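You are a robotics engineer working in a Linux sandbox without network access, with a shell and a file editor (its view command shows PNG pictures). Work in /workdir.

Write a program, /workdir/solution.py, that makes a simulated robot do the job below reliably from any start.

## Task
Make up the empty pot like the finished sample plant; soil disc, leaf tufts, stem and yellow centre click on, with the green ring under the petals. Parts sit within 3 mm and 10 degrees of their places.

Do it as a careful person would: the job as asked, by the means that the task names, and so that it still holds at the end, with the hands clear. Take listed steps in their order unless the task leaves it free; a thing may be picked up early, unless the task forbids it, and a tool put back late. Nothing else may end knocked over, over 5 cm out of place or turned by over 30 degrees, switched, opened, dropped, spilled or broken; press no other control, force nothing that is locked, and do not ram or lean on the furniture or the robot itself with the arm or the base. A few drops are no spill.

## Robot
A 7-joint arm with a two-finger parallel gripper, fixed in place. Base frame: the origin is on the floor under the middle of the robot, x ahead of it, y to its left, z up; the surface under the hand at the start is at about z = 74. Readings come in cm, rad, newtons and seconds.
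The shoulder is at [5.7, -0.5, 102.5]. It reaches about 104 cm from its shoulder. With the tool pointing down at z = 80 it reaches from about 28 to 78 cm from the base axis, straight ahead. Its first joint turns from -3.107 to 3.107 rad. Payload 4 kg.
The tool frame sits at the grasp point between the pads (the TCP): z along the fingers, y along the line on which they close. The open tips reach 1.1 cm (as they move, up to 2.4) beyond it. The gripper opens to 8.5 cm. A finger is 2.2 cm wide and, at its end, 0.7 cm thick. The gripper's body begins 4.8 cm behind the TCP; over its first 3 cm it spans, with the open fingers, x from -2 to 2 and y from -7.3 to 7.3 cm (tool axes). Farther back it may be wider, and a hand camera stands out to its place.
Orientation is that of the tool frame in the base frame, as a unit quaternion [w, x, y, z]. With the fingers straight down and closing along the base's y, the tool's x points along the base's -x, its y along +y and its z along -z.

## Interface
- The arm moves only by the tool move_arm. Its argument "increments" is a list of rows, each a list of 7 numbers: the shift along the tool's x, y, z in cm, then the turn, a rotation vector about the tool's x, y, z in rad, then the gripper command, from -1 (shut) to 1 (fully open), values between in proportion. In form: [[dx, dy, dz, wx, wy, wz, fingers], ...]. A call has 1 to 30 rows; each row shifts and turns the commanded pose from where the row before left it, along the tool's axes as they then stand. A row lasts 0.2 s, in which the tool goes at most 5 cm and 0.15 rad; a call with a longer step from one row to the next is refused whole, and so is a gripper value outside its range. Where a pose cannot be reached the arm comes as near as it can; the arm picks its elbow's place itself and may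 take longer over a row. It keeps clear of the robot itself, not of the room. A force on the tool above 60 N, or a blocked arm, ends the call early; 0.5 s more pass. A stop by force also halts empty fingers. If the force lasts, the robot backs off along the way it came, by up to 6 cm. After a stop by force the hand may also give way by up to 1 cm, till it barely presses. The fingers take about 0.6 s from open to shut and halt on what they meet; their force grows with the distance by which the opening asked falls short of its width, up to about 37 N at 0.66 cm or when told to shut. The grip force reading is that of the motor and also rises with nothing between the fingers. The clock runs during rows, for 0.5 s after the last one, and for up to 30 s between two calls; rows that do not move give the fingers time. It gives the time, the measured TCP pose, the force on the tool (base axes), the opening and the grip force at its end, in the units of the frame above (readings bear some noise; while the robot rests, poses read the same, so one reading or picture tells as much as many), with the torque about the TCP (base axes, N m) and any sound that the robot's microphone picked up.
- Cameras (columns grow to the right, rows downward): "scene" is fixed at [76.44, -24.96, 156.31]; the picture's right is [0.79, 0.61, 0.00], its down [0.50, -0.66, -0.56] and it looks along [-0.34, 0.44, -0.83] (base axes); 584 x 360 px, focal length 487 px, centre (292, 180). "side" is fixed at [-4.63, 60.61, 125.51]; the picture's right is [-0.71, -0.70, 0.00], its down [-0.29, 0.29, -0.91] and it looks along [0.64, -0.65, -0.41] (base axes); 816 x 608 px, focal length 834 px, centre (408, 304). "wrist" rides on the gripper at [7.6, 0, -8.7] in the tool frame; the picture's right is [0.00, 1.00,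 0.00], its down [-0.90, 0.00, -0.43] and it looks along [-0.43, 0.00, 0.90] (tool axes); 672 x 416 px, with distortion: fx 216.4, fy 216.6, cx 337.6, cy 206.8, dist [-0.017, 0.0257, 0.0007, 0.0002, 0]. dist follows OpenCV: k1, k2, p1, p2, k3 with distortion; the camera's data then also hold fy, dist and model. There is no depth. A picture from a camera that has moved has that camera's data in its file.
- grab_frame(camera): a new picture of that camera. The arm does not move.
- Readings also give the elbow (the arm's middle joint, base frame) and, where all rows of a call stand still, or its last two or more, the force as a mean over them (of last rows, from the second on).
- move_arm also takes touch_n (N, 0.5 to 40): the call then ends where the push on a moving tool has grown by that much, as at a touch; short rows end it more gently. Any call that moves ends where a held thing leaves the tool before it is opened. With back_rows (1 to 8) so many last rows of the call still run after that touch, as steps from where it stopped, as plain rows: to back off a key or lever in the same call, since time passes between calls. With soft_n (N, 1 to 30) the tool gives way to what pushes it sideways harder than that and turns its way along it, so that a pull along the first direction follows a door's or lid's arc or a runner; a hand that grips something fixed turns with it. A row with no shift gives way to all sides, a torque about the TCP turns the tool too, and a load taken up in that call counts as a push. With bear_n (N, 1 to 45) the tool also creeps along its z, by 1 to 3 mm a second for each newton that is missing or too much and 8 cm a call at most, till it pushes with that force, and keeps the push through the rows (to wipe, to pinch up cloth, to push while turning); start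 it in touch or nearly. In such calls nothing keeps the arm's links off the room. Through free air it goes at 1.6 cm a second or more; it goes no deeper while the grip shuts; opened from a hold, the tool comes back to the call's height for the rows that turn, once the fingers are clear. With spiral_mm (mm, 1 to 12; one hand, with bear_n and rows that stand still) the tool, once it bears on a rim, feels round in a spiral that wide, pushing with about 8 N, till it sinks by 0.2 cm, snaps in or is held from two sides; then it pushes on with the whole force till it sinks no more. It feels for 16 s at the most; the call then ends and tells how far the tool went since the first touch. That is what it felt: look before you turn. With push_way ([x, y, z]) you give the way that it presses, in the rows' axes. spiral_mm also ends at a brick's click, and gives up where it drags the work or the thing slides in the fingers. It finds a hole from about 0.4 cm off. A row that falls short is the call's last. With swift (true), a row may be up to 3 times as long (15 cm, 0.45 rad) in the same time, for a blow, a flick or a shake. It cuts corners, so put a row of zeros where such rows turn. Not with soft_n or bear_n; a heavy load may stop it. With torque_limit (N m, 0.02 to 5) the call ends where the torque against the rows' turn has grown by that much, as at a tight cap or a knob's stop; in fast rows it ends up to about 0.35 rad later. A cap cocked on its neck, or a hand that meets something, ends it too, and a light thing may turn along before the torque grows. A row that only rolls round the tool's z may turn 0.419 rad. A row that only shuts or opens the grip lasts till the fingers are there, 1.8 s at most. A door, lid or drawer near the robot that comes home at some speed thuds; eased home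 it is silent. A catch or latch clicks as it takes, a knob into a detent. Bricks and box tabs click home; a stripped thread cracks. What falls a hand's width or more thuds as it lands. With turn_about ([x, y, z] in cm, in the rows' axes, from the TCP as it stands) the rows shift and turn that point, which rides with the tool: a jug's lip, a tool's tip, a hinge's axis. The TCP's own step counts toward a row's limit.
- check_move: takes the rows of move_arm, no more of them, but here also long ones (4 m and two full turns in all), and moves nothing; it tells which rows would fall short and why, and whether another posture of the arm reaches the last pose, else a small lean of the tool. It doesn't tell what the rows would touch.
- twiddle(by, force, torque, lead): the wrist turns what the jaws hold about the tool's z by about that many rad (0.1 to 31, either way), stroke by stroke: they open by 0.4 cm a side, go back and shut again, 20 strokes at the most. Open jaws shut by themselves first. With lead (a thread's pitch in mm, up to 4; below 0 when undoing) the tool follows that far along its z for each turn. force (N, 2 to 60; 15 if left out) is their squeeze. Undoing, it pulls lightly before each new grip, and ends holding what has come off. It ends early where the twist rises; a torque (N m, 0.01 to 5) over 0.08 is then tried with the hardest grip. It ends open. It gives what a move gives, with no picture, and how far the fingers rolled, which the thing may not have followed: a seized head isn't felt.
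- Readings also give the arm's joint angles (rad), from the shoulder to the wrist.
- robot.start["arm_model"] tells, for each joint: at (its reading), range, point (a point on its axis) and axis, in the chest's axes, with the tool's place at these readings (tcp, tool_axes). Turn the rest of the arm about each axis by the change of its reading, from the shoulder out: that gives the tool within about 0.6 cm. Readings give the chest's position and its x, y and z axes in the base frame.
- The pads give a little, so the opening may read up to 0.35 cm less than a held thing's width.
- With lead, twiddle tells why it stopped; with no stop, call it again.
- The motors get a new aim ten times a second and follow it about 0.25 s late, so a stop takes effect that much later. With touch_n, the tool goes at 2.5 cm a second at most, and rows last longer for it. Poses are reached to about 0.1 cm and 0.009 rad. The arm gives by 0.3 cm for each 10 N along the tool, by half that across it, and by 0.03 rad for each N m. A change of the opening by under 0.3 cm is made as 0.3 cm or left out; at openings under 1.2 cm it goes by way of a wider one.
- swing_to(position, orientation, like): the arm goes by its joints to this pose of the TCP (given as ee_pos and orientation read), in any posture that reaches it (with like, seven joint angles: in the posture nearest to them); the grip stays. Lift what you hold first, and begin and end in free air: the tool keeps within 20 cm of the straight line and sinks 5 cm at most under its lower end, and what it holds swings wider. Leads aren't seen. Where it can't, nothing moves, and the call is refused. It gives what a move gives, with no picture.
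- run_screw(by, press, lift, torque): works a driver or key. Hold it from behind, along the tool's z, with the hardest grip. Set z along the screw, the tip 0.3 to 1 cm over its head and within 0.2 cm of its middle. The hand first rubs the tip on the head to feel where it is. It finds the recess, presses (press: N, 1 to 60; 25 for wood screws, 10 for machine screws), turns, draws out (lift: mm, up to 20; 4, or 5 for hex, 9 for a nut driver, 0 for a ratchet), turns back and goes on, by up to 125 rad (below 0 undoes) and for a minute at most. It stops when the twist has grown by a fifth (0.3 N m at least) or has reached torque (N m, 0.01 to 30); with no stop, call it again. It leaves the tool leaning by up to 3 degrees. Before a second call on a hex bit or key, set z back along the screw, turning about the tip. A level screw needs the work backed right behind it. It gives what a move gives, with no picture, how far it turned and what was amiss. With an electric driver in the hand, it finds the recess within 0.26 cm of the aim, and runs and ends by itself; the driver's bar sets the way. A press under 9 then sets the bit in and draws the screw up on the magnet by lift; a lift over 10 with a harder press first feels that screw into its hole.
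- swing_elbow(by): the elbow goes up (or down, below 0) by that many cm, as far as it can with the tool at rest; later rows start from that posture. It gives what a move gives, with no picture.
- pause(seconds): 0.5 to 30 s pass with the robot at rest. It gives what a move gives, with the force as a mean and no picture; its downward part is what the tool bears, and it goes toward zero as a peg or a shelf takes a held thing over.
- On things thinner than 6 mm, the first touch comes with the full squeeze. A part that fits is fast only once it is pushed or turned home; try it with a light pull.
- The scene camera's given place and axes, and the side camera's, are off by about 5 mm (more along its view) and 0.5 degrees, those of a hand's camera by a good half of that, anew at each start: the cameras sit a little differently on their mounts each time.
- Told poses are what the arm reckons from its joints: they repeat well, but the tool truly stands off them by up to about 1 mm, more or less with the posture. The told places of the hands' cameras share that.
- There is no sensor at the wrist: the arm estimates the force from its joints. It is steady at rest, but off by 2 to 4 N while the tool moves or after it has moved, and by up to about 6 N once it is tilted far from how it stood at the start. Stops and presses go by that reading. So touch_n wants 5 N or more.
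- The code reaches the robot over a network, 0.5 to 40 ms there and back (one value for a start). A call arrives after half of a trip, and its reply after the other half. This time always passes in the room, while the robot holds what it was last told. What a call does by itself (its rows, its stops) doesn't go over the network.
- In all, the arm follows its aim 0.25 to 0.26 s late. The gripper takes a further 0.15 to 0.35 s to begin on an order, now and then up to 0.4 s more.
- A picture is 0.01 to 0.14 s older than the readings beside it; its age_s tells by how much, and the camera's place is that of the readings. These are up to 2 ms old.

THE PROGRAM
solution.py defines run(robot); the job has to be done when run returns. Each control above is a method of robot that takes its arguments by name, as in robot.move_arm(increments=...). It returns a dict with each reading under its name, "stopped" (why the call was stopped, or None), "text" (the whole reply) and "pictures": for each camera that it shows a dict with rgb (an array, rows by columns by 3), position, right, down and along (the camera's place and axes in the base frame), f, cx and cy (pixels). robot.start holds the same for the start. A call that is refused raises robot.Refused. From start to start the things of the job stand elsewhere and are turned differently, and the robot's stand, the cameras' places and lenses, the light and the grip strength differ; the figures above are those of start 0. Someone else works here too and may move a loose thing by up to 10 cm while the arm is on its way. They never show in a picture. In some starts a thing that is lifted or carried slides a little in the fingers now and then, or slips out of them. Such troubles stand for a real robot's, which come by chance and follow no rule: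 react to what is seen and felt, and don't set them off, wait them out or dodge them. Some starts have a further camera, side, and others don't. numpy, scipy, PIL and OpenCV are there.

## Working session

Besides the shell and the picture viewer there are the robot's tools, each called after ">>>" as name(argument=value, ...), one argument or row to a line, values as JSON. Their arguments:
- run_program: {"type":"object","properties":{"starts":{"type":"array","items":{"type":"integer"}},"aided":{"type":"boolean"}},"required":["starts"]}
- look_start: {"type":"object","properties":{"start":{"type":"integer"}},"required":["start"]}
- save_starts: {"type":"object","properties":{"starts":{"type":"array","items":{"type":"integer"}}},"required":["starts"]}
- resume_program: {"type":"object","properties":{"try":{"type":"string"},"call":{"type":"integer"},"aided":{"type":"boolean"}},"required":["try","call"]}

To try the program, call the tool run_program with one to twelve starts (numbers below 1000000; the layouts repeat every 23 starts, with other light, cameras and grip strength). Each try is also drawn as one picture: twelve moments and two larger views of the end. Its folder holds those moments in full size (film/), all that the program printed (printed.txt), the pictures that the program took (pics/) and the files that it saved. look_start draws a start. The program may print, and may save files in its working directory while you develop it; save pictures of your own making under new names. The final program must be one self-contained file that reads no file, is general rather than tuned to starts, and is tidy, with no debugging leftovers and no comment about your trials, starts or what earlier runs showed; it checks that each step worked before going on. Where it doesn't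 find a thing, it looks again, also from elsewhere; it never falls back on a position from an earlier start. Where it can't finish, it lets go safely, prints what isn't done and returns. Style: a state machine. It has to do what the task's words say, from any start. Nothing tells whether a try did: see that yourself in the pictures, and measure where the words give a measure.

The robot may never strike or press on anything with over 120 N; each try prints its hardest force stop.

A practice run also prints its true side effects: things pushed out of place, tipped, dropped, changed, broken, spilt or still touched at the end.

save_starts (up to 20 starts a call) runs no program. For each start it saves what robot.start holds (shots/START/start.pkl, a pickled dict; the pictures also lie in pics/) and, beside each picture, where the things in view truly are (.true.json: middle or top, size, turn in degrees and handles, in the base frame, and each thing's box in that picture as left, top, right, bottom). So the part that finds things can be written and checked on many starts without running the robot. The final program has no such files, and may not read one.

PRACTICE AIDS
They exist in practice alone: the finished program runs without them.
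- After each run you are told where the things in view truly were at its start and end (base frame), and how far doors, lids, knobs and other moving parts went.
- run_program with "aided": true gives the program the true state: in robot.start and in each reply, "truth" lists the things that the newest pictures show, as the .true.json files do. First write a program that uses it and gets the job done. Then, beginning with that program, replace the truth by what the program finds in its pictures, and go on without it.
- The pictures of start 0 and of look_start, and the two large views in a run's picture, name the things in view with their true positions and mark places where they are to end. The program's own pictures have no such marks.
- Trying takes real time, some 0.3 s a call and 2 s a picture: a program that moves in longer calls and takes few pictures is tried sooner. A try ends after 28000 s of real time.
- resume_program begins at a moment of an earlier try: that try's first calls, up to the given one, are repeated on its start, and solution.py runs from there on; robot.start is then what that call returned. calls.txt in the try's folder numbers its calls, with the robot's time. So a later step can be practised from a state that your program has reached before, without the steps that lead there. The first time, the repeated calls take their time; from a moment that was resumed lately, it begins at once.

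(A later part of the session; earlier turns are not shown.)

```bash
            if below is not stem and below.kind is not STEM:
                model = STEM.model[1:3] + model_at(below.kind.model, seen_from(start, below.pose))
                model += painted('green', lathe((0.27, below.kind.seat - STEM.seat + 0.9), (0.27, 12.48)))
            spin = 0.3 if below.kind.period else 0
            pose, score = fit(model, start, views, (0.4, 0.4, 0.1), 0, spin, tufts + [self.pot][:0], blurs=(3, 1.5, 1))
            if score > 0.5:
                self.seat = shifted(self.seat, pose[:3, 3] - start[:3, 3])

    def height_over_seat(self):
        return seen_from(self.seat, self.arm.tool @ self.held)[2, 3]

    def line_up(self, height, offset):
        """Bring the part over its place, correcting for the arm's own small errors."""
        goal = self.tool_over_seat(height, offset)
        self.arm.follow([goal])
        for _ in range(2):
            error = (goal @ self.held - self.arm.tool @ self.held)[:3, 3] * [1, 1, 0]
            if np.abs(error).max() > 0.055:
                self.arm.shift(error)

    def insert(self):
        """Lower the part until it has found its way in, then push it home."""
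        arm, kind = self.arm, self.part.kind
        down = -self.seat[:3, 2]
        ahead = unit(np.cross(UP, arm.tool[:3, 1]))
        on_stem = kind.seat > 15
        offsets = [0 * UP] + [0.17 * turn(UP * k * np.pi / 3) @ ahead for k in (0, 3, 1, 2, 4, 5) if on_stem]
        arm.clicked = False
        arm.follow([self.tool_over_seat(max(self.height_over_seat(), kind.entry + 1))])
        for offset in offsets:
            self.line_up(kind.entry + 0.6, offset)
            arm.feel(down * (kind.entry + 1.3))
            if self.height_over_seat() > kind.entry - 0.35 and not on_stem:
                arm.bear(down, 8, 3, spiral_mm=5)
            if self.height_over_seat() < kind.entry - 0.35 or arm.clicked:
                for force in (14, 20, 26, 31):
                    if kind.clicks and not arm.clicked:
                        arm.bear(down, force)
                if arm.clicked if kind.clicks else self.height_over_seat() < 0.45:
                    return self.release
            arm.shift(-down * (kind.entry + 0.9 - self.height_over_seat()))
        print(f'the {kind.name} did not go in')
        return self.aim

    def release(self):
        """Let go of the fitted part, draw back and see that it stays."""
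        arm, part, kind = self.arm, self.part, self.part.kind
        up = self.seat[:3, 2]
        pose = seen_from(self.pot.pose, arm.tool @ self.held)
        if arm.force @ up > 3:
            arm.shift(up * GIVE * (arm.force @ up))
        self.held = None
        arm.open(kind.width + 0.9)
        arm.shift(up * (kind.height - kind.hold + kind.depth + 2.5))
        self.loose.remove(part)
        self.seated.append(Thing(kind, frame(self.place[:3, 3], turn(UP * bearing(pose[:, 0])))))
        if kind is DISC:
            self.pot.pose = self.pot.pose @ frame(axes=self.seated[0].pose[:3, :3])
            self.seated[0].pose = frame(self.place[:3, 3])
        view = self.look()
        self.track_plant([view])
        pose = self.plant()[-1].pose
        others = [thing for thing in self.plant()[1:-1] if thing.kind is TUFT]
        if kind is not DISC and fit(kind.model, pose, [view], (0.2, 0.2, 0), 0, 0.2 * bool(kind.period), others)[1] < 0.4:
            self.seated.pop()
            raise Setback(f'the {kind.name} did not stay in its place')
        print(f'{kind.name} fitted')
        self.part, self.shunned, self.grasps, self.laid_flat = None, [], 0, False
        return self.choose

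    # ------------------------------------------------ states: ending and recovering

    def recover(self):
        """Get clear of everything and start again from what can be seen."""
        if self.arm.holding is None:
            self.held = None
        self.arm.shift(np.clip(104 - self.arm.tool[2, 3], 0, 5) * UP)
        if self.held is not None:
            return self.lay_flat
        return self.survey if self.board is not None else self.find_work

    def park(self):
        heading = outwards(self.arm.tool[:3, 3])
        self.travel(frame(SHOULDER + 32 * level(heading) + 6 * UP, hand_axes(heading, 0.3)))

    def finish(self):
        self.park()
        print('the plant is made up')

    def give_up(self):
        print('not done: ' + ', '.join(kind.name for kind in self.wanted))
        if self.arm.holding is not None:
            self.lay_flat()
        self.park()


def run(robot):
    Job(robot).run()
E
python3 - <<'E'
s=open('/workdir/src/c_vision.py').read()
s=s.replace("        self.maps = {}\n","        self.load = None\n        self.maps = {}\n")
open('/workdir/src/c_vision.py','w').write(s)
s=open('/workdir/src/e_fit.py').read()
s=s.replace("""            self.seen = [""","""            if view.load is not None:
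                self.weight *= 1 - view.load[window]
            self.seen = [""")
open('/workdir/src/e_fit.py','w').write(s)
E
cat > src/dev_tail.py <<'E'
import pickle as _pk, time as _tm, traceback as _tb, builtins as _bi
np.set_printoptions(precision=2,suppress=True,linewidth=200)
_NM={'empty flower pot':POT,'soil disc':DISC,'leaf tuft':TUFT,'flower stem':STEM,'sepal ring':SEPALS,'petal ring':PETALS,'flower centre':CENTRE}
_G=dict(log=None,shots=[],truth=None,calls=0,state='',job=None,clock=0)
def _L(*a): _G['log'].write(' '.join(str(x) for x in a)+'\n'); _G['log'].flush()
def print(*a): _L('>>',*a); (_bi.print(f"[{_G['calls']}]",*a) if 'fitted' not in a[0] else None)
_STD=('clock','ee_pos','orientation','force','torque','finger_gap','gripper_force','joint angles','elbow','joints allow','chest')
class _Rob:
    def __init__(s,r): s.r=r; s.start=r.start; s.Refused=r.Refused
    def __getattr__(s,n):
        def f(**kw):
            d=getattr(s.r,n)(**kw); _G['calls']+=1
            if d.get('truth'): _G['truth']=d['truth']
            if n=='grab_frame':
                p=dict(d['pictures']['wrist']); a=_G['job'].arm; p['rgb']=cv2.imencode('.png',p['rgb'])[1]
                j=_G['job']; p.update(p=a.tool[:3,3].copy(),R=a.tool[:3,:3].copy(),gap=a.gap,truth=d.get('truth'),tag=_G['state'],cam='wrist',held=j.held,call=_G['calls'],kind=j.part.kind.name if j.part else None)
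                _G['shots'].append(p); _L(f"   #{_G['calls']} pic {len(_G['shots'])-1}")
            else:
                _G['clock']=d['clock']; x=' ; '.join(l for l in d['text'].split('\n') if not l.startswith(_STD))
                o={k:v for k,v in kw.items() if k not in('increments','push_way','position','orientation','like')}
                j=_G['job']; h=''
                if _G['state']=='insert' and j.held is not None:
                    w,a,b,c=d['orientation']; T=frame(d['ee_pos'],Rotation.from_quat([a,b,c,w]).as_matrix()); h='rel '+str(turn(-UP*bearing(T[:,0]))@((T@j.held)[:3,3]-j.seat[:3,3]))
                _L(f"   #{_G['calls']} {len(kw.get('increments',[]))}r {o or ''} {d['ee_pos']} F{d['force']} g{d['finger_gap']} q7={d['joint angles'][6]:.2f} q3={d['joint angles'][2]:.2f} {h} {x[:260]}")
            return d
        return f
def _cmp(th):
    c=[t for t in _G['truth'] or [] if _NM.get(t['name']) is th.kind]
    s=f"{th.kind.name} {th.middle} lean {np.degrees(lean(th.pose)):.0f} h{np.degrees(bearing(th.pose[:,2])):.0f}"
    if c: t=min(c,key=lambda t:apart(t['centre'],th.middle)); s+=f" err {th.middle-t['centre']} tilt {t['tilt']}"
    return s
def _wrap(name):
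    f=getattr(Job,name)
    def g(s,*a,**k):
        _G['state']=name; t=_tm.process_time(); _L(f"== {name} {s.part.kind.name if s.part else ''} t={_G['clock']} call={_G['calls']}")
        r=f(s,*a,**k)
        if name=='survey': [_L('   ',_cmp(t)) for t in [s.pot]+s.loose]
        if name=='steady_pot': _L('   ',_cmp(s.pot))
        if name=='inspect': _L('   ',_cmp(s.part))
        if name in('grasp','aim') and s.held is not None: _L('    held',s.held[:3,3],s.held[:3,2],_cmp(s.in_hand()[0]))
        if name=='aim' and s.seat is not None: _L('    seat',s.seat[:3,3],'vs pot',s.seat[:3,3]-(s.pot.pose@s.place)[:3,3],_cmp(s.pot))
        if _tm.process_time()-t>3: _L(f'    cpu {_tm.process_time()-t:.1f}')
        return r
    g.__name__=name; setattr(Job,name,g)
for _n in _STATES if '_STATES' in globals() else 'find_work survey steady_pot choose inspect grasp lay_flat aim insert release recover finish give_up'.split(): _wrap(_n)
_fit0=fit
def fit(model,pose,views,*a,**k):
    r=_fit0(model,pose,views,*a,**k)
    if _G['state'] in('grasp','aim','release','insert','finish'): _L(f"      fit n={len(model)} v={len(views)} score {r[1]:.2f} moved {r[0][:3,3]-pose[:3,3]} rot {np.degrees(turn_vector(r[0][:3,:3]@pose[:3,:3].T))}")
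    return r
def run(robot):
    _G['log']=open('log.txt','w'); j=_G['job']=Job(_Rob(robot))
    try: j.run()
    except Exception: _bi.print(_tb.format_exc()[-1500:]); _L(_tb.format_exc())
    _bi.print('clock',_G['clock'],'calls',_G['calls'],'cpu',round(_tm.process_time()))
    _pk.dump(dict(shots=_G['shots'],mounting=j.arm.eye.mounting,balance=j.arm.eye.balance),open('dev.pkl','wb'))
E
python3 build.py dev && python3 - <<'E'
import sys; sys.path.insert(0,'/workdir')
from ds import *
for s in STARTS:
    V=views(s); B,size=find_board(V[:6]); tb=[t for v in V[:6] for t in v.truth if t['name']=='plant kit board'][0]; print(s,B[:2,3]-tb['centre'][:2],np.degrees(bearing(B[:,0])).round(2),end=' | ')
print(len(hand_points(3)))
for h in (0,1,2,2.6,-2): print(strain(frame([55,0,85],hand_axes(h))))
E
df -h /workdir | tail -1
```

```text
{(-0.01, -0.0, 102.47), (-0.01, 0.01, 102.49), (-0.02, -0.01, 102.48), (0.02, -0.02, 102.49), (0.0, -0.0, 102.5), (-0.01, -0.01, 102.49), (0.0, -0.01, 102.48), (0.0, -0.0, 102.49), (0.0, -0.02, 102.49), (0.0, 0.02, 102.47), (0.01, 0.01, 102.47), (-0.01, 0.01, 102.46), (-0.0, 0.0, 102.48), (0.0, -0.0, 102.47), (-0.01, -0.01, 102.48), (-0.01, -0.0, 102.49), (0.01, -0.0, 102.49), (0.01, 0.01, 102.5), (-0.0, 0.01, 102.48)}
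{'at': [-1.61687, 0.26861, 0.00803, 1.48318, -0.00471, 1.38963, -1.52071], 'range': [[-3.05433, 3.05433], [-2.19911, 2.19911], [-3.05433, 3.05433], [0.03491, 2.53073], [-3.05433, 3.05433], [-2.04204, 2.04204], [-3.05433, 3.05433]], 'point': [[6.0, 0.0, -12.84], [5.46, 0.03, 0.0], [4.57, -5.52, 20.28], [4.95, -11.13, 40.57], [4.47, -31.64, 36.81], [3.93, -42.05, 34.91], [3.99, -42.05, 18.16]], 'axis': [[0.0, 0.0, 1.0], [0.9989, -0.0461, 0.0], [0.0122, 0.2651, -0.9641], [0.9986, -0.0538, -0.0021], [0.0533, 0.9822, 0.1799], [0.9985, -0.0546, 0.0025], [-0.0025, 0.0004, 1.0]], 'slides': [False, False, False, False, False, False, False], 'tcp': [4.02, -42.06, 3.96], 'tool_axes': [[-1.0, 0.0045, -0.0025], [0.0045, 1.0, -0.0004], [0.0025, -0.0004, -1.0]]}
0 [-0.163 -0.215] -0.35 | 2 [ 0.37  -0.107] -90.24 | 5 [-0.06  0.26] -0.26 | 6 [-0.093 -0.229] -0.09 | 7 [-0.079  0.017] -0.88 | 8 [ 0.259 -0.235] -0.45 | 17 [-0.165  0.015] -0.0 | 19 [0.221 0.211] 0.22 | 20 [-0.046  0.063] 0.31 | 21 [ 0.142 -0.091] -1.56 | 972
0.0
0.09999999999999998
0.4
0.6760000000000002
0.4
/dev/vda        252G  2.1G   80G   3% /
```

```bash
cd /workdir && ls && wc -l src/* && cat build.py
```

```text
__pycache__
ba.pkl
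ba.py
base.py
build.py
calib.pkl
calib0.py
col.pkl
col.py
crop.py
ds.py
geo.py
lib.py
pad.py
pics
runs
sheet.py
shots
shp.py
solution.py
src
start0
summ.py
tfind.py
v
   98 src/a_head.py
   60 src/b_hand.py
  160 src/c_vision.py
  126 src/d_parts.py
   56 src/dev_tail.py
  107 src/e_fit.py
  180 src/f_find.py
  158 src/g_arm.py
  572 src/h_job.py
 1517 total
import sys,glob
src=''.join(open(f).read() for f in sorted(glob.glob('/workdir/src/[a-z]_*.py'))).rstrip()+'\n'
open('/workdir/lib.py','w').write(src)
if len(sys.argv)>1:
    if sys.argv[1]!='final': src+='\n\n'+open(f'/workdir/src/{sys.argv[1]}_tail.py').read()
    open('/workdir/solution.py','w').write(src)
```

```bash
cd /workdir && cat src/a_head.py src/b_hand.py src/c_vision.py
```

```text
"""Make up the empty pot like the sample plant.

Everything is measured with the wrist camera: it is calibrated on the finger pads, and
simple solid models of the parts are fitted to colour maps of its pictures.
Lengths are in cm, angles in rad, and poses are 4 x 4 matrices in the base frame.
A part's frame has its origin in the middle of its underside and z along its axis.
"""
from dataclasses import dataclass, field

import cv2
import numpy as np
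from scipy.ndimage import map_coordinates, maximum_filter1d
from scipy.optimize import least_squares
from scipy.spatial.transform import Rotation

TABLE_Z = 74.0
BOARD_Z = 74.9
BOARD_SIZE = np.array([32.0, 84.0])
UP = np.array([0.0, 0.0, 1.0])


# ---------------------------------------------------------------- geometry

def turn(vector):
    return cv2.Rodrigues(np.asarray(vector, float))[0]


def turn_vector(matrix):
    return Rotation.from_matrix(matrix).as_rotvec()


def frame(position=(0, 0, 0), axes=np.eye(3)):
    pose = np.eye(4)
    pose[:3, :3], pose[:3, 3] = axes, position
    return pose


def place(pose, points):
    return np.asarray(points, float) @ pose[:3, :3].T + pose[:3, 3]


def shifted(pose, shift):
    return frame(shift) @ pose


def seen_from(reference, pose):
    return np.linalg.inv(reference) @ pose


def unit(vector):
    return np.asarray(vector, float) / max(np.linalg.norm(vector), 1e-9)


def wrap(angle):
    return (angle + np.pi) % (2 * np.pi) - np.pi


def level(angle):
    """The horizontal unit vector with this heading."""
    return np.array([np.cos(angle), np.sin(angle), 0.0])


def bearing(vector):
    return np.arctan2(vector[1], vector[0])


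def swing(start, end):
    """The shortest rotation vector that takes one direction to another."""
    normal = np.cross(start, end)
    return unit(normal) * np.arctan2(np.linalg.norm(normal), np.dot(start, end))


def lean(pose):
    """The angle between a part's axis and the vertical."""
    return np.arccos(np.clip(pose[2, 2], -1, 1))


def apart(first, second):
    """The horizontal distance between two points."""
    return np.hypot(first[0] - second[0], first[1] - second[1])


def lathe(*profile, at=(0, 0), sides=20):
    """Points of a convex solid of revolution, from (radius, height) pairs."""
    angles = np.arange(sides) * 2 * np.pi / sides
    return np.vstack([np.c_[at[0] + r * np.cos(angles), at[1] + r * np.sin(angles),
                            np.full(sides, z)] for r, z in profile])


def whorl(first, *outline):
    """Six leaves round the axis; each is given by (radius, half width, height) triples."""
    leaf = np.array([(r, side * w, z) for r, w, z in outline for side in (1, -1)])
    return [leaf @ turn(UP * (first + k * np.pi / 3)).T for k in range(6)]


def box(xs, ys, zs):
    return np.array([(x, y, z) for x in xs for y in ys for z in zs], float)


# ---------------------------------------------------------------- the hand's shape

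FULL_GAP = 8.52


def finger_tip(gap):
    """How far the finger tips reach beyond the TCP at this opening."""
    return 2.4 - 1.3 * (max(gap, 0) / 8.5) ** 2.4


def hand_solids(gap):
    """Convex solids that enclose the fingers, their links and the palm (tool frame)."""
    inner, tip = gap / 2, finger_tip(gap)
    reach = 6.4 + gap / 8.5
    finger = [
        np.vstack([box((-0.85, 0.85), (inner, inner + 0.7), (tip,)),
                   box((-1.1, 1.1), (inner, inner + 0.7), (tip - 0.3, tip - 3.9))]),
        np.vstack([box((-1.1, 1.1), (inner, inner + 0.8), (tip - 0.6,)),
                   box((-1.1, 1.1), (inner, inner + 1.4), (tip - 1.2, tip - 3.9))]),
        np.vstack([box((-1.5, 1.5), (inner, inner + 1.9), (tip - 3.3,)),
                   box((-2.0, 2.0), (min(inner, 0.7), inner + 2.3), (-6.0,))]),
        np.vstack([box((-1.4, 1.4), (inner + 1, inner + 2.4), (tip - 3.7,)),
                   box((-1.4, 1.4), (inner + 1, reach), (tip - 5.6 - gap / 8.5, -7.8))]),
    ]
    palm = box((-2.0, 2.0), (-3.8, 3.8), (-4.8, -9.8))
    return finger + [solid * [1, -1, 1] for solid in finger] + [palm]


def hand_points(gap):
    """Points spread over the whole hand, with its camera and wrist (tool frame)."""
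    solids = hand_solids(gap) + [
        box((6.5, 10), (-4.5, 4.5), (-8.3, -12)), box((3, 8.5), (-4.5, 4.5), (-11, -18)),
        box((-5.5, -3), (-1.6, 1.6), (-8, -12)), lathe((3.8, -9.8), (3.8, -13), sides=10),
        lathe((4.7, -13), (4.7, -22), sides=10), lathe((4.7, -22), (4.7, -31), sides=6)]
    points = np.vstack([(a[:, None] * share + a[None] * (1 - share)).reshape(-1, 3)
                        for a in solids for share in (1, 0.8, 0.5)])
    sparse = points[np.unique(np.round(points / 1.2), axis=0, return_index=True)[1]]
    return np.vstack(hand_solids(gap) + [sparse])


def distances(points, posts):
    """How far each point is beside and above each post (x, y, radius, top) that is near."""
    posts = np.reshape(posts, (-1, 4))
    low, high = points.min(axis=0), points.max(axis=0)
    reach = posts[:, 2:3] + 3
    posts = posts[np.all((posts[:, :2] > low[:2] - reach) & (posts[:, :2] < high[:2] + reach), axis=1)]
    points = points[points[:, 2] < np.max(posts[:, 3], initial=0) + 3]
    beside = np.hypot(points[:, :1] - posts[:, 0], points[:, 1:2] - posts[:, 1]) - posts[:, 2]
    return beside, points[:, 2:] - posts[:, 3]


def clearance(points, posts):
    return np.min(np.maximum(*distances(points, posts)), initial=3.0)


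def rise_needed(points, posts, margin):
    beside, above = distances(points, posts)
    return np.max((margin - above)[beside < margin], initial=0.0)


# ---------------------------------------------------------------- pictures

WOOD_CHROMA = np.array([0.15, -0.50])

# Outlines in the plane (ln R/G, ln B/G) once the wood is balanced, and their edges' softness.
COLOURS = {
    'green': ([(0.0, -0.52), (-0.18, -0.28), (-1.5, -0.28), (-1.5, -2.4), (-0.9, -2.4), (-0.2, -0.95)], 0.05),
    'red': ([(0.48, 0.4), (2.4, 0.4), (2.4, -0.95), (0.8, -0.8), (0.48, -0.55)], 0.10),
    'yellow': ([(0.05, -0.70), (0.5, -0.70), (0.7, -1.2), (0.7, -2.4), (0.05, -2.4)], 0.05),
    'drab': ([(-0.08, 0.02), (0.42, 0.02), (0.42, -0.42), (0.1, -0.37), (-0.08, -0.22)], 0.02),
    'lime': ([(0.0, -0.75), (0.0, -2.8), (-0.6, -2.8), (-0.2, -0.95)], 0.03),
    'blue': ([(-0.1, 0.06), (-0.1, 0.95), (-1.5, 0.95), (-1.5, 0.06)], 0.04),
    'board': ([(-0.075, -0.04), (-0.27, -0.04), (-0.27, -0.25), (-0.075, -0.27)], 0.015),
    'wood': ([(0.05, -0.39), (0.28, -0.39), (0.28, -0.68), (0.05, -0.68)], 0.02),
}


def colour_table(outline, softness):
    table = np.zeros((400, 450), np.float32)
    cv2.fillPoly(table, [np.int32(np.round((np.array(outline) + [2, 3]) * 100))], 1)
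    return cv2.GaussianBlur(table, (0, 0), softness * 100)


COLOUR_TABLES = {name: colour_table(*entry) for name, entry in COLOURS.items()}


def chroma(rgb):
    logs = np.log(cv2.GaussianBlur(rgb.astype(np.float32), (0, 0), 0.7) + 4)
    return logs[..., [0, 2]] - logs[..., [1]]


def white_balance(rgb):
    """The shift of chroma that gives the table's wood its usual colour."""
    pixels = chroma(rgb)[rgb[..., 1] > 40]
    wood = np.array([0.12, -0.40])
    for reach in (0.2, 0.12, 0.08, 0.08):
        near = pixels[np.all(np.abs(pixels - wood) < [0.7 * reach, reach], axis=1)]
        if len(near):
            wood = np.median(near, axis=0)
    return WOOD_CHROMA - wood


@dataclass
class Eye:
    """What has been learnt of the wrist camera: its true mounting and its colour cast."""
    mounting: np.ndarray = field(default_factory=lambda: np.eye(4))
    balance: np.ndarray = None


class View:
    """An undistorted wrist picture, with the pose and opening of the hand that took it."""

    def __init__(self, picture, tool, gap, eye):
        self.tool, self.gap, self.eye = tool, gap, eye
        self.told = frame(picture['position'],
                          np.array([picture['right'], picture['down'], picture['along']]).T)
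        self.lens = np.array([[picture['f'], 0, picture['cx']],
                              [0, picture.get('fy', picture['f']), picture['cy']], [0, 0, 1]])
        distortion = np.array(picture.get('dist', np.zeros(5)), float)
        raw = np.ascontiguousarray(picture['rgb'], np.uint8)
        self.rgb = cv2.undistort(raw, self.lens, distortion)
        self.size = np.array(raw.shape[1::-1])
        self.free = cv2.undistort(np.ones(raw.shape[:2], np.float32), self.lens, distortion)
        hand = self.outline([place(tool, solid) for solid in hand_solids(gap)], 1)
        self.free = np.uint8(self.free > 0.99) * (1 - hand)
        self.load = None
        self.maps = {}

    @property
    def camera(self):
        return self.told @ self.eye.mounting

    def matrix(self, mounting=None):
        camera = self.camera if mounting is None else self.told @ mounting
        return self.lens @ np.linalg.inv(camera)[:3]

    def project(self, points, mounting=None):
        return project(self.matrix(mounting), points)

    def ray(self, pixel):
        return unit(self.camera[:3, :3] @ np.linalg.solve(self.lens, [pixel[0], pixel[1], 1]))

    def colour(self, name):
        """How much each pixel looks like this colour, from 0 to 1."""
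        if name not in self.maps:
            index = np.float32((chroma(self.rgb) + self.eye.balance + [2, 3]) * 100)
            self.maps[name] = cv2.remap(COLOUR_TABLES[name], index, None, cv2.INTER_LINEAR)
        return self.maps[name]

    def outline(self, solids, margin):
        """A mask of the pixels that these solids cover, widened by a margin in pixels."""
        mask = np.zeros(self.size[::-1], np.uint8)
        matrix = self.matrix()
        for solid in solids:
            if np.max(solid @ matrix[2, :3] + matrix[2, 3]) > 1:
                fill(mask, project(matrix, solid), 1)
        return cv2.dilate(mask, np.ones((2 * margin + 1, 2 * margin + 1), np.uint8))


def project(matrix, points):
    pixels = np.asarray(points, float) @ matrix[:, :3].T + matrix[:, 3]
    return pixels[..., :2] / np.maximum(pixels[..., 2:], 0.5)


def fill(canvas, pixels, value):
    corners = np.int32(np.round(np.clip(pixels, -20000, 20000) * 16))
    cv2.fillConvexPoly(canvas, cv2.convexHull(corners), value, shift=4)


def sample(image, pixels):
    return map_coordinates(image, [pixels[..., 1], pixels[..., 0]], order=1, mode='nearest')


def mounting_of(vector):
    return frame(vector[:3], turn(vector[3:]))


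# Edges of an open finger pad that stand out against the table: ends and number of samples.
PAD_EDGES = [((0.82, 4.4, 1.1), (0.82, 4.8, 1.1), 6),
             ((0.7, 4.265, 1.1), (-0.7, 4.265, 1.1), 12),
             ((-1.1, 4.265, 0.7), (-1.1, 4.265, -2.2), 20)]


def calibrate(views):
    """The camera's true mounting, from the open pads in views with different backgrounds."""
    view = views[0]
    grey = cv2.GaussianBlur(np.mean([v.rgb[..., 0] for v in views], axis=0), (0, 0), 0.7)
    points, normals = [], []
    for side in ([1, 1, 1], [1, -1, 1]):
        middle = view.project(place(view.tool, np.multiply([0, 4.5, -0.5], side)), np.eye(4))
        for start, end, count in PAD_EDGES:
            edge = place(view.tool, np.linspace(start, end, count) * side)
            pixels = view.project(edge, np.eye(4))
            normal = unit((pixels[-1] - pixels[0])[::-1] * [1, -1])
            points.append(edge)
            normals += [normal * np.sign(normal @ (pixels[0] - middle))] * count
    points, normals = np.vstack(points), np.array(normals)

    def contrast(shift):
        pixels = view.project(points, frame(shift))
        outer, inner = sample(grey, pixels + normals), sample(grey, pixels - normals)
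        return np.sum((outer - inner) / (outer + inner + 10))

    across = np.arange(-1, 1.01, 0.08)
    error = np.r_[max(box(across, across, np.arange(-0.9, 0.91, 0.3)), key=contrast), 0, 0, 0]
    offsets = np.arange(-3, 3.01, 0.1)
    for _ in range(3):
        pixels = view.project(points, mounting_of(error))
        steps = [sample(grey, pixels + normals * (t + 1)) - sample(grey, pixels + normals * (t - 1))
                 for t in offsets]
        found = pixels + normals * offsets[np.argmax(steps, axis=0), None]

        def misfit(x):
            off = np.sum((view.project(points, mounting_of(x)) - found) * normals, axis=1)
            return np.r_[off / 0.5, x[:3] / 0.3, x[3:] / 0.002]

        error = least_squares(misfit, error, loss='soft_l1').x
    return mounting_of(error)
```

```bash
cd /workdir && cat src/d_parts.py src/e_fit.py src/f_find.py
```

```text
# ---------------------------------------------------------------- the parts

@dataclass(frozen=True, eq=False)
class Kind:
    name: str
    colour: str
    model: list            # painted solids, as the colour maps show them
    radius: float
    height: float
    period: float = 0.0    # angle after which it looks the same again; 0 if it is round
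    hold: float = 0.0      # height of the point that the pads take
    depth: float = 0.0     # how far the finger tips reach past that point
    floor: float = 0.0     # height that the finger tips have to stay above
    width: float = 0.0     # opening when it is held
    opening: float = 0.0   # opening to come down on it with
    seat: float = 0.0      # height of its place above the pot's underside
    entry: float = 0.0     # how far above its place it first meets what takes it
    clicks: bool = False


def painted(colour, *solids, strength=1.0):
    return [(colour, strength, solid) for solid in solids]


PEGS = [2.9 * level(np.pi / 4 + k * np.pi / 2) for k in range(4)]
PEG_MODEL = painted('green', lathe((0.31, 0), (0.31, 0.85), sides=10))


def model_at(model, pose):
    return [(colour, strength, place(pose, solid)) for colour, strength, solid in model]


POT = Kind('pot', 'drab', radius=5.05, height=7.5, model=(
    painted(None, lathe((4.4, 0), (4.8, 5.5), sides=40))
    + painted('drab', lathe((5.0, 5.9), (5.1, 7.4), sides=40))))

DISC = Kind('soil disc', 'drab', radius=4.45, height=3.5, period=np.pi / 2, model=(
    painted('drab', lathe((4.42, 0), (4.42, 0.8), sides=40))
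    + [solid for peg in PEGS for solid in model_at(PEG_MODEL, frame(peg + 0.8 * UP))]
    + painted('drab', lathe((0.8, 0.8), (0.8, 2.6))) + model_at(PEG_MODEL, frame(2.6 * UP))),
    hold=1.9, depth=0.75, floor=1.05, width=1.6, opening=3.2, seat=5.8, entry=1.7, clicks=True)

TUFT = Kind('leaf tuft', 'green', radius=1.7, height=7.7, model=(
    painted('green', lathe((1.13, 4.37), (1.45, 5.7), (0.89, 7.23)), strength=0.45)
    + painted('green', lathe((0.52, 0), (0.52, 1.95)),
              lathe((0.52, 1.95), (1.13, 4.37), (1.07, 5.75), (0.51, 7.18)))),
    hold=5.9, depth=0.9, floor=4.0, width=3.35, opening=5.2, seat=6.6, entry=0.9, clicks=True)

STEM = Kind('stem', 'green', radius=0.6, height=12.65, model=painted(
    'green', lathe((0.57, 0), (0.57, 1.74)), lathe((0.35, 1), (0.35, 9.9)),
    lathe((0.61, 9.75), (0.61, 10.0)), lathe((0.27, 9.9), (0.27, 12.48))),
    hold=9.9, depth=1.6, floor=7.0, width=1.16, opening=2.8, seat=8.4, entry=0.9, clicks=True)

SEPALS = Kind('green ring', 'green', radius=1.0, height=1.0, period=np.pi / 3, model=painted(
    'green', *whorl(0, (0.9, 0.6, 0.22), (1.6, 0.45, 0.47), (2.0, 0.05, 0.63)), lathe((1.02, 0), (1.02, 1))),
    hold=0.65, depth=0.42, floor=0.2, width=1.95, opening=3.6, seat=18.4, entry=2.65)

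PETALS = Kind('petal ring', 'red', radius=2.9, height=1.5, period=np.pi / 3, model=painted(
    'red', *whorl(0, (0.5, 0.4, 0), (1.63, 1.38, 0.62), (2.52, 0.75, 1.16), (2.89, 0.08, 1.38)),
    *whorl(np.pi / 6, (0.4, 0.3, 0.3), (1.71, 1.01, 1.19), (2.27, 0.08, 1.55)), lathe((0.65, 0), (0.65, 0.8))),
    hold=1.3, depth=0.85, floor=0.25, width=5.04, opening=6.8, seat=19.4, entry=1.65)

CENTRE = Kind('yellow centre', 'yellow', radius=0.75, height=1.75, model=painted(
    'yellow', lathe((0.63, 0.09), (0.63, 1.54), (0.43, 1.83))),
    hold=1.1, depth=0.5, floor=0.55, width=1.5, opening=3.2, seat=20.2, entry=0.85, clicks=True)

ASSEMBLY = [DISC, TUFT, TUFT, TUFT, TUFT, STEM, SEPALS, PETALS, CENTRE]


@dataclass(eq=False)
class Thing:
    kind: Kind
    pose: np.ndarray
    score: float = 0.0

    def point(self, height):
        return place(self.pose, height * UP)

    @property
    def middle(self):
        return self.point(self.kind.height / 2)

    def solids(self):
        """Solids that enclose all that shows of it."""
        solids = [solid for _, _, solid in self.kind.model]
        if self.kind is TUFT:
            solids.append(lathe((1.1, 4), (1.75, 5.9), (0.9, 7.7)))
        return [place(self.pose, solid) for solid in solids]

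    def confuses(self, view, pose, colours):
        """Whether it may cover a model at this pose in this view, or be taken for it."""
        camera = view.camera[:3, 3]
        in_front = apart(camera, self.middle) < apart(camera, pose[:3, 3]) + self.kind.radius
        above = self.point(self.kind.height)[2] > pose[2, 3] + 2
        return self.kind.colour in colours or (in_front and above)

    def posts(self):
        """Upright cylinders (x, y, radius, top) that enclose it."""
        kind = self.kind
        count = 1 + int(kind.height * np.sin(lean(self.pose)) / 0.7)
        centres = [self.point(h) for h in np.linspace(kind.height, 0, count)]
        return [(x, y, kind.radius, z + kind.radius * np.sin(lean(self.pose))) for x, y, z in centres]


class Clutter:
    """Something that is not part of the job and has to be left alone."""

    def __init__(self, footprint, margin, top):
        self.footprint, self.margin, self.top = footprint[:, :2], margin, top

    def solids(self):
        corners = cv2.convexHull(np.float32(self.footprint))[:, 0]
        profile = (self.margin, TABLE_Z), (self.margin, self.top)
        return [np.vstack([lathe(*profile, at=corner, sides=8) for corner in corners])]

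    def confuses(self, view, pose, colours):
        nearest = np.linalg.norm(self.footprint - view.camera[:2, 3], axis=1).min() - self.margin
        return self.top > pose[2, 3] + 4 and nearest < apart(view.camera[:3, 3], pose[:3, 3]) + 3

    def covers(self, point):
        return np.linalg.norm(self.footprint - point[:2], axis=1).min() < self.margin

    def posts(self):
        return [(x, y, self.margin, self.top) for x, y in np.unique(np.round(self.footprint), axis=0)]


# ---------------------------------------------------------------- fitting models to pictures

class Patch:
    """The piece of one view in which a model is compared with the colour maps.

    A model is a list of (colour, strength, solid); later solids are painted over earlier ones.
    Where a solid of no fixed colour (None) shows, the picture is left out of the comparison.
    """

    def __init__(self, view, model, pose, others, margin):
        self.model, self.matrix = model, view.matrix()
        self.points = np.vstack([solid for _, _, solid in model])
        self.cuts = np.cumsum([len(solid) for _, _, solid in model])[:-1]
        self.colours = sorted({colour for colour, _, _ in model if colour})
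        pixels = view.project(place(pose, self.points))
        self.low = np.clip(pixels.min(axis=0) - margin, 0, view.size).astype(int)
        high = np.clip(pixels.max(axis=0) + margin, 0, view.size).astype(int)
        self.size = high - self.low
        self.usable = self.size.min() > 8 and place(seen_from(view.camera, pose), [0, 0, 0])[2] > 3
        if self.usable:
            window = np.s_[self.low[1]:high[1], self.low[0]:high[0]]
            hidden = [solid for other in others if other.confuses(view, pose, self.colours)
                      for solid in other.solids()]
            self.weight = np.float32(view.free[window] * (1 - view.outline(hidden, 2)[window]))
            if view.load is not None:
                self.weight *= 1 - view.load[window]
            self.seen = [view.colour(colour)[window] for colour in self.colours]
            self.fine = 2 if self.size.prod() > 15000 else 4
            self.weight *= 1 - cv2.dilate(np.uint8(self.draw(pose, [None])[0] > 0.5), np.ones((5, 5), np.uint8))

    def draw(self, pose, colours=None):
        pixels = (project(self.matrix @ pose, self.points) - self.low + 0.5) * self.fine - 0.5
        pieces = np.split(pixels, self.cuts)
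        drawings = []
        for colour in colours or self.colours:
            canvas = np.zeros(self.size[::-1] * self.fine, np.uint8)
            for (own, strength, _), piece in zip(self.model, pieces):
                fill(canvas, piece, int(250 * strength) if own == colour else 0)
            drawings.append(cv2.resize(canvas, tuple(self.size), interpolation=cv2.INTER_AREA) / np.float32(250))
        return drawings

    def misfit(self, pose, blur):
        step = max(1, int(blur))
        layers = [cv2.GaussianBlur(self.weight * (drawn - seen), (0, 0), blur)[::step, ::step]
                  for drawn, seen in zip(self.draw(pose), self.seen)]
        return np.ravel(layers) * step * np.sqrt(2.8 * blur)

    def overlap(self, pose):
        """Pixel counts of what model and picture share, of the model, and of both together."""
        counts = np.zeros(3)
        for drawn, seen in zip(self.draw(pose), self.seen):
            near = cv2.dilate(np.uint8(drawn > 0), np.ones((9, 9), np.uint8)) * self.weight
            counts += [np.sum(near * layer) for layer in (np.minimum(drawn, seen), drawn, np.maximum(drawn, seen))]
        return counts


def patches_of(model, pose, views, others=(), margin=8):
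    return [p for p in (Patch(view, model, pose, others, margin) for view in views) if p.usable]


def agreement(patches, pose):
    """How well a model at this pose matches the pictures, from 0 to 1."""
    shared, _, both = sum((patch.overlap(pose) for patch in patches), np.zeros(3))
    return shared / (both + 10)


def fit(model, pose, views, shift, tilt=0.0, spin=0.0, others=(), pivot=None, axes=np.eye(3), blurs=(4, 2, 1)):
    """Refine a pose so that the model matches the views; gives the pose and the agreement.

    shift and tilt tell how far the pose may be off along and about the given axes, and spin how
    far about the part's own axis; a zero keeps that one fixed. others: things to look past.
    """
    spread = np.r_[shift, np.multiply(tilt, np.ones(3)), spin]
    free = np.flatnonzero(spread)
    extent = np.vstack([solid for _, _, solid in model])
    pivot = extent.mean(axis=0) * UP if pivot is None else np.asarray(pivot, float)
    size = np.linalg.norm(extent - pivot, axis=1).max()
    nudge = np.r_[[0.06] * 3, [0.08 / size] * 3, 0.08 / np.hypot(*extent[:, :2].T).max()]

    def moved(x):
        turned = turn(axes @ x[3:6]) @ pose[:3, :3] @ turn(UP * x[6])
        return frame(place(pose, pivot) + axes @ x[:3] - turned @ pivot, turned)

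    x, patches = np.zeros(7), []
    for blur in blurs:
        patches = patches_of(model, moved(x), views, others, 6 + 3 * blur)
        if not patches:
            return pose, 0.0

        def misfit(y):
            return np.concatenate([p.misfit(moved(y), blur) for p in patches] + [y[free] / spread[free]])

        now = misfit(x)
        for _ in range(5):
            probes = np.diag(nudge * max(1, blur / 2))[free]
            slopes = np.array([(misfit(x + d) - misfit(x - d)) / 2 for d in probes])
            step = -np.linalg.solve(slopes @ slopes.T, slopes @ now) @ probes
            trials = [(x + gain * step, misfit(x + gain * step)) for gain in (0.5, 1, 2)]
            best, then = min(trials, key=lambda trial: trial[1] @ trial[1])
            if then @ then >= now @ now:
                break
            x, now = best, then
            if np.max(np.abs(step) / nudge) < 0.15 * blur:
                break
    return moved(x), agreement(patches, moved(x))


# ---------------------------------------------------------------- finding things

class Plan:
    """A map of the work area seen from above, and the kit's board on it."""

    def __init__(self, origin, low, high, cell):
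        self.cell = cell
        self.corner = origin @ frame([low[0], low[1], 0])
        self.size = tuple(int((b - a) / cell) for a, b in zip(low, high))
        self.board = origin
        self.table = np.ones(self.size[::-1], np.uint8)

    def mark_table(self, views):
        """Leave out whatever lies beyond the table's edges."""
        surface = self.occupied(views, 'wood', TABLE_Z) | self.occupied(views, 'board', BOARD_Z)
        blobs = self.blobs(surface, 1.5)
        if blobs:
            self.table[:] = 0
            fill(self.table, place(np.linalg.inv(self.corner), blobs[0])[:, :2] / self.cell, 1)

    def points(self, mask):
        return place(self.corner, np.c_[columns, rows, 0 * rows] * self.cell)

    def votes(self, views, colours, z):
        """For each cell, how many views show one of these colours at this height."""
        plane = frame([0, 0, z]) @ self.corner @ np.diag([self.cell, self.cell, 1, 1])
        total = np.zeros(self.size[::-1], np.float32)
        rows, columns = np.indices(total.shape)
        for view in views:
            warp = (view.matrix() @ plane)[:, [0, 1, 3]]
            picture = np.float32(sum(view.colour(colour) for colour in colours) * view.free)
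            ahead = warp[2, 0] * columns + warp[2, 1] * rows + warp[2, 2] > 1
            total += ahead * cv2.warpPerspective(picture, warp, self.size,
                                                 flags=cv2.WARP_INVERSE_MAP | cv2.INTER_LINEAR)
        return total

    def occupied(self, views, colour, z):
        """Cells that show this colour at this height and through which the ground hardly ever shows."""
        found = self.votes(views, [colour], z)
        clear = self.votes(views, [name for name in ('wood', 'board') if name != colour], z)
        return self.table * ((found > min(1.2, 0.55 * len(views))) & (found > 2.2 * clear))

    def blobs(self, mask, thinnest=0.0):
        """The points of each connected patch of a mask, the largest first."""
        width = 2 * int(thinnest / self.cell / 2) + 1
        mask = cv2.morphologyEx(mask, cv2.MORPH_CLOSE, np.ones((min(width, 5),) * 2, np.uint8))
        mask = cv2.morphologyEx(mask, cv2.MORPH_OPEN, cv2.getStructuringElement(cv2.MORPH_ELLIPSE, (width, width)))
        count, labels = cv2.connectedComponents(mask)
        return sorted((self.points(labels == k) for k in range(1, count)), key=len, reverse=True)

    def inside(self, points):
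        """How far these points lie inside the board's edge (below 0: outside)."""
        local = place(np.linalg.inv(self.board), points)[..., :2]
        return np.min(BOARD_SIZE / 2 - np.abs(local), axis=-1)

    def ground(self, points):
        return np.where(self.inside(points) > 0, BOARD_Z, TABLE_Z)


def find_board(views):
    """The board's frame (x across it, away from the robot) and the size of what was seen of it."""
    plan = Plan(np.eye(4), (-120, -120), (120, 120), 0.3)
    found, bare = plan.votes(views, ['board'], BOARD_Z), plan.votes(views, ['wood'], BOARD_Z)
    blobs = plan.blobs(np.uint8(found > 0.4 + bare), 2.0)
    if not blobs or len(blobs[0]) * plan.cell ** 2 < 150:
        return None, np.zeros(2)
    centre, size, angle = cv2.minAreaRect(np.float32(blobs[0][:, :2]))
    heading = np.radians(angle) + (np.pi / 2 if size[0] > size[1] else 0)
    heading += np.pi if level(heading)[:2] @ centre < 0 else 0
    edge = plan.points((found > 0.5) & (cv2.blur(np.float32(found > bare), (3, 3)) < 0.8) & (cv2.blur(bare, (5, 5)) > 0.3))

    def misfit(x):
        plan.board = frame([x[0], x[1], 0], turn(UP * x[2]))
        return np.r_[plan.inside(edge) - 0.1, 0.1 * (x[:2] - centre), x[2] - heading]

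    misfit(least_squares(misfit, [*centre, heading], loss='cauchy', f_scale=0.3).x)
    return plan.board, np.sort(size)


def find_clutter(plan, views):
    """The dish, the ball in it, and the sample plant, which stands beyond the board."""
    clutter = [Clutter(points, 0.7, top)
               for colour, z, top in (('blue', BOARD_Z + 2, BOARD_Z + 2.3), ('lime', BOARD_Z + 4, BOARD_Z + 7.1))
               for points in plan.blobs(plan.occupied(views, colour, z), 1.0)]
    for points in plan.blobs(plan.occupied(views, 'green', TABLE_Z + 11.5), 1.0):
        if place(np.linalg.inv(plan.board), points.mean(axis=0))[0] > BOARD_SIZE[0] / 2 + 2:
            clutter.append(Clutter(points, 6.5, TABLE_Z + 23))
    return clutter


def resting_poses(kind, points, ground):
    """The ways in which a part may stand or lie on the patch of these points."""
    centre = points.mean(axis=0) * [1, 1, 0] + ground * UP
    spins = [turn(UP * kind.period * k / 3) for k in range(3 if kind.period else 1)]
    poses = [frame(centre, spin) for spin in spins]
    if kind in (SEPALS, PETALS, CENTRE):
        poses += [frame(centre + kind.height * UP, spin @ turn([np.pi, 0, 0])) for spin in spins]

    def lying(middle, heading, rise=0.0, spin=np.eye(3)):
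        axes = turn(UP * heading) @ turn([0, np.pi / 2 - rise, 0]) @ spin
        return frame(middle - axes[:, 2] * kind.height / 2, axes)

    if kind in (SEPALS, CENTRE):
        poses += [lying(centre + kind.radius * UP, heading, spin=spin)
                  for heading in np.arange(12) * np.pi / 6 for spin in spins]
    if kind in (TUFT, STEM) and len(points) > 10:
        offsets = (points - centre) * [1, 1, 0]
        along = np.linalg.svd(offsets, full_matrices=False)[2][0]
        low, high = np.min(offsets @ along), np.max(offsets @ along)
        if high - low > 0.4 * kind.height:
            rise, lift = (0.17, 1.2) if kind is TUFT else (0.0, 0.6)
            middle = centre + along * (low + high) / 2 + lift * UP
            poses += [lying(middle, bearing(along * way), rise) for way in (1, -1)]
    return poses


def settle(kind, pose, views, others, plan):
    """Fit a loose part; it scores nothing unless it rests on the ground in a possible way."""
    spin = 0.3 if kind.period else 0
    if 1 < lean(pose) < 2:
        rise = 0.08 if kind is TUFT else 0
        axes = turn(UP * bearing(pose[:, 2]))
        pose, score = fit(kind.model, pose, views, (1, 1, 0.2), (0, rise, 0.3), spin, others, axes=axes)
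    else:
        tilt = 0.15 if kind in (POT, DISC, PETALS) else 0
        pose, score = fit(kind.model, pose, views, (1, 1, 0.4), (tilt, tilt, 0), spin, others)
    inside = plan.inside(pose[:3, 3])
    propped = -kind.radius - 0.3 < inside < 0.7
    if lean(pose) < (0.04 if propped or kind is POT else 0.11):
        ground = plan.ground(pose[:3, 3])
        if abs(inside) < 0.6:
            ground = min(TABLE_Z, BOARD_Z, key=lambda z: abs(z - pose[2, 3]))
        if abs(pose[2, 3] - ground) < 0.8:
            upright = frame(pose[:3, 3] * [1, 1, 0] + ground * UP, turn(UP * bearing(pose[:, 0])))
            pose, score = fit(kind.model, upright, views, (0.5, 0.5, 0.04), 0, spin, others, blurs=(2, 1))
    lowest = min(solid[:, 2].min() for solid in Thing(kind, pose).solids())
    resting = TABLE_Z - 1.3 < lowest < plan.ground(pose[:3, 3]) + 0.9
    return pose, score * (resting and not 0.45 < lean(pose) < 1.1)


def oddness(thing, plan):
    """A small handicap for the less likely of two poses that look almost the same.

    Parts mostly stand upright, and one that has toppled off the board has its top away from it.
    """
    fell_off = -2.5 < plan.inside(thing.middle) < 0 and 1 < lean(thing.pose) < 2
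    towards_board = plan.inside(thing.middle + thing.pose[:3, 2]) - plan.inside(thing.middle)
    return 0.02 * lean(thing.pose) + (0.02 * towards_board if fell_off else 0)


def find(kinds, views, plan, others=(), near=None):
    """All parts of these kinds that the views show, the best match first."""
    candidates = []
    for kind in dict.fromkeys(kinds):
        slices = {POT: (7.0,), DISC: (0.8,)}.get(kind, (0.5, 1.1))
        mask = np.max([plan.occupied(views, kind.colour, ground + z)
                       for ground in (TABLE_Z, BOARD_Z) for z in slices], axis=0)
        for points in plan.blobs(mask, kind.radius if kind.colour == 'drab' else 0):
            centre, area = points.mean(axis=0), len(points) * plan.cell ** 2
            if (not 0.1 * kind.radius ** 2 < area < 8 * kind.radius ** 2 + 40
                    or (near is not None and apart(centre, near) > 16)
                    or any(isinstance(other, Clutter) and other.covers(centre) for other in others)):
                continue
            poses = resting_poses(kind, points, plan.ground(centre))
            scores = [agreement(patches_of(kind.model, pose, views, others), pose) for pose in poses]
            tried = []
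            for score, pose in sorted(zip(scores, poses), key=lambda entry: -entry[0]):
                if score > max(0.15, 0.7 * max(scores)) and all(pose[:3, 2] @ axis < 0.7 for axis in tried):
                    tried.append(pose[:3, 2])
                    candidates.append(Thing(kind, *settle(kind, pose, views, others, plan)))
    things = []
    for thing in sorted(candidates, key=lambda candidate: oddness(candidate, plan) - candidate.score):
        taken = any(other.kind.colour == thing.kind.colour
                    and apart(other.middle, thing.middle) < max(2.5, other.kind.radius) for other in things)
        if thing.score > (0.7 if thing.kind.colour == 'drab' else 0.45) and not taken:
            things.append(thing)
    return things
```

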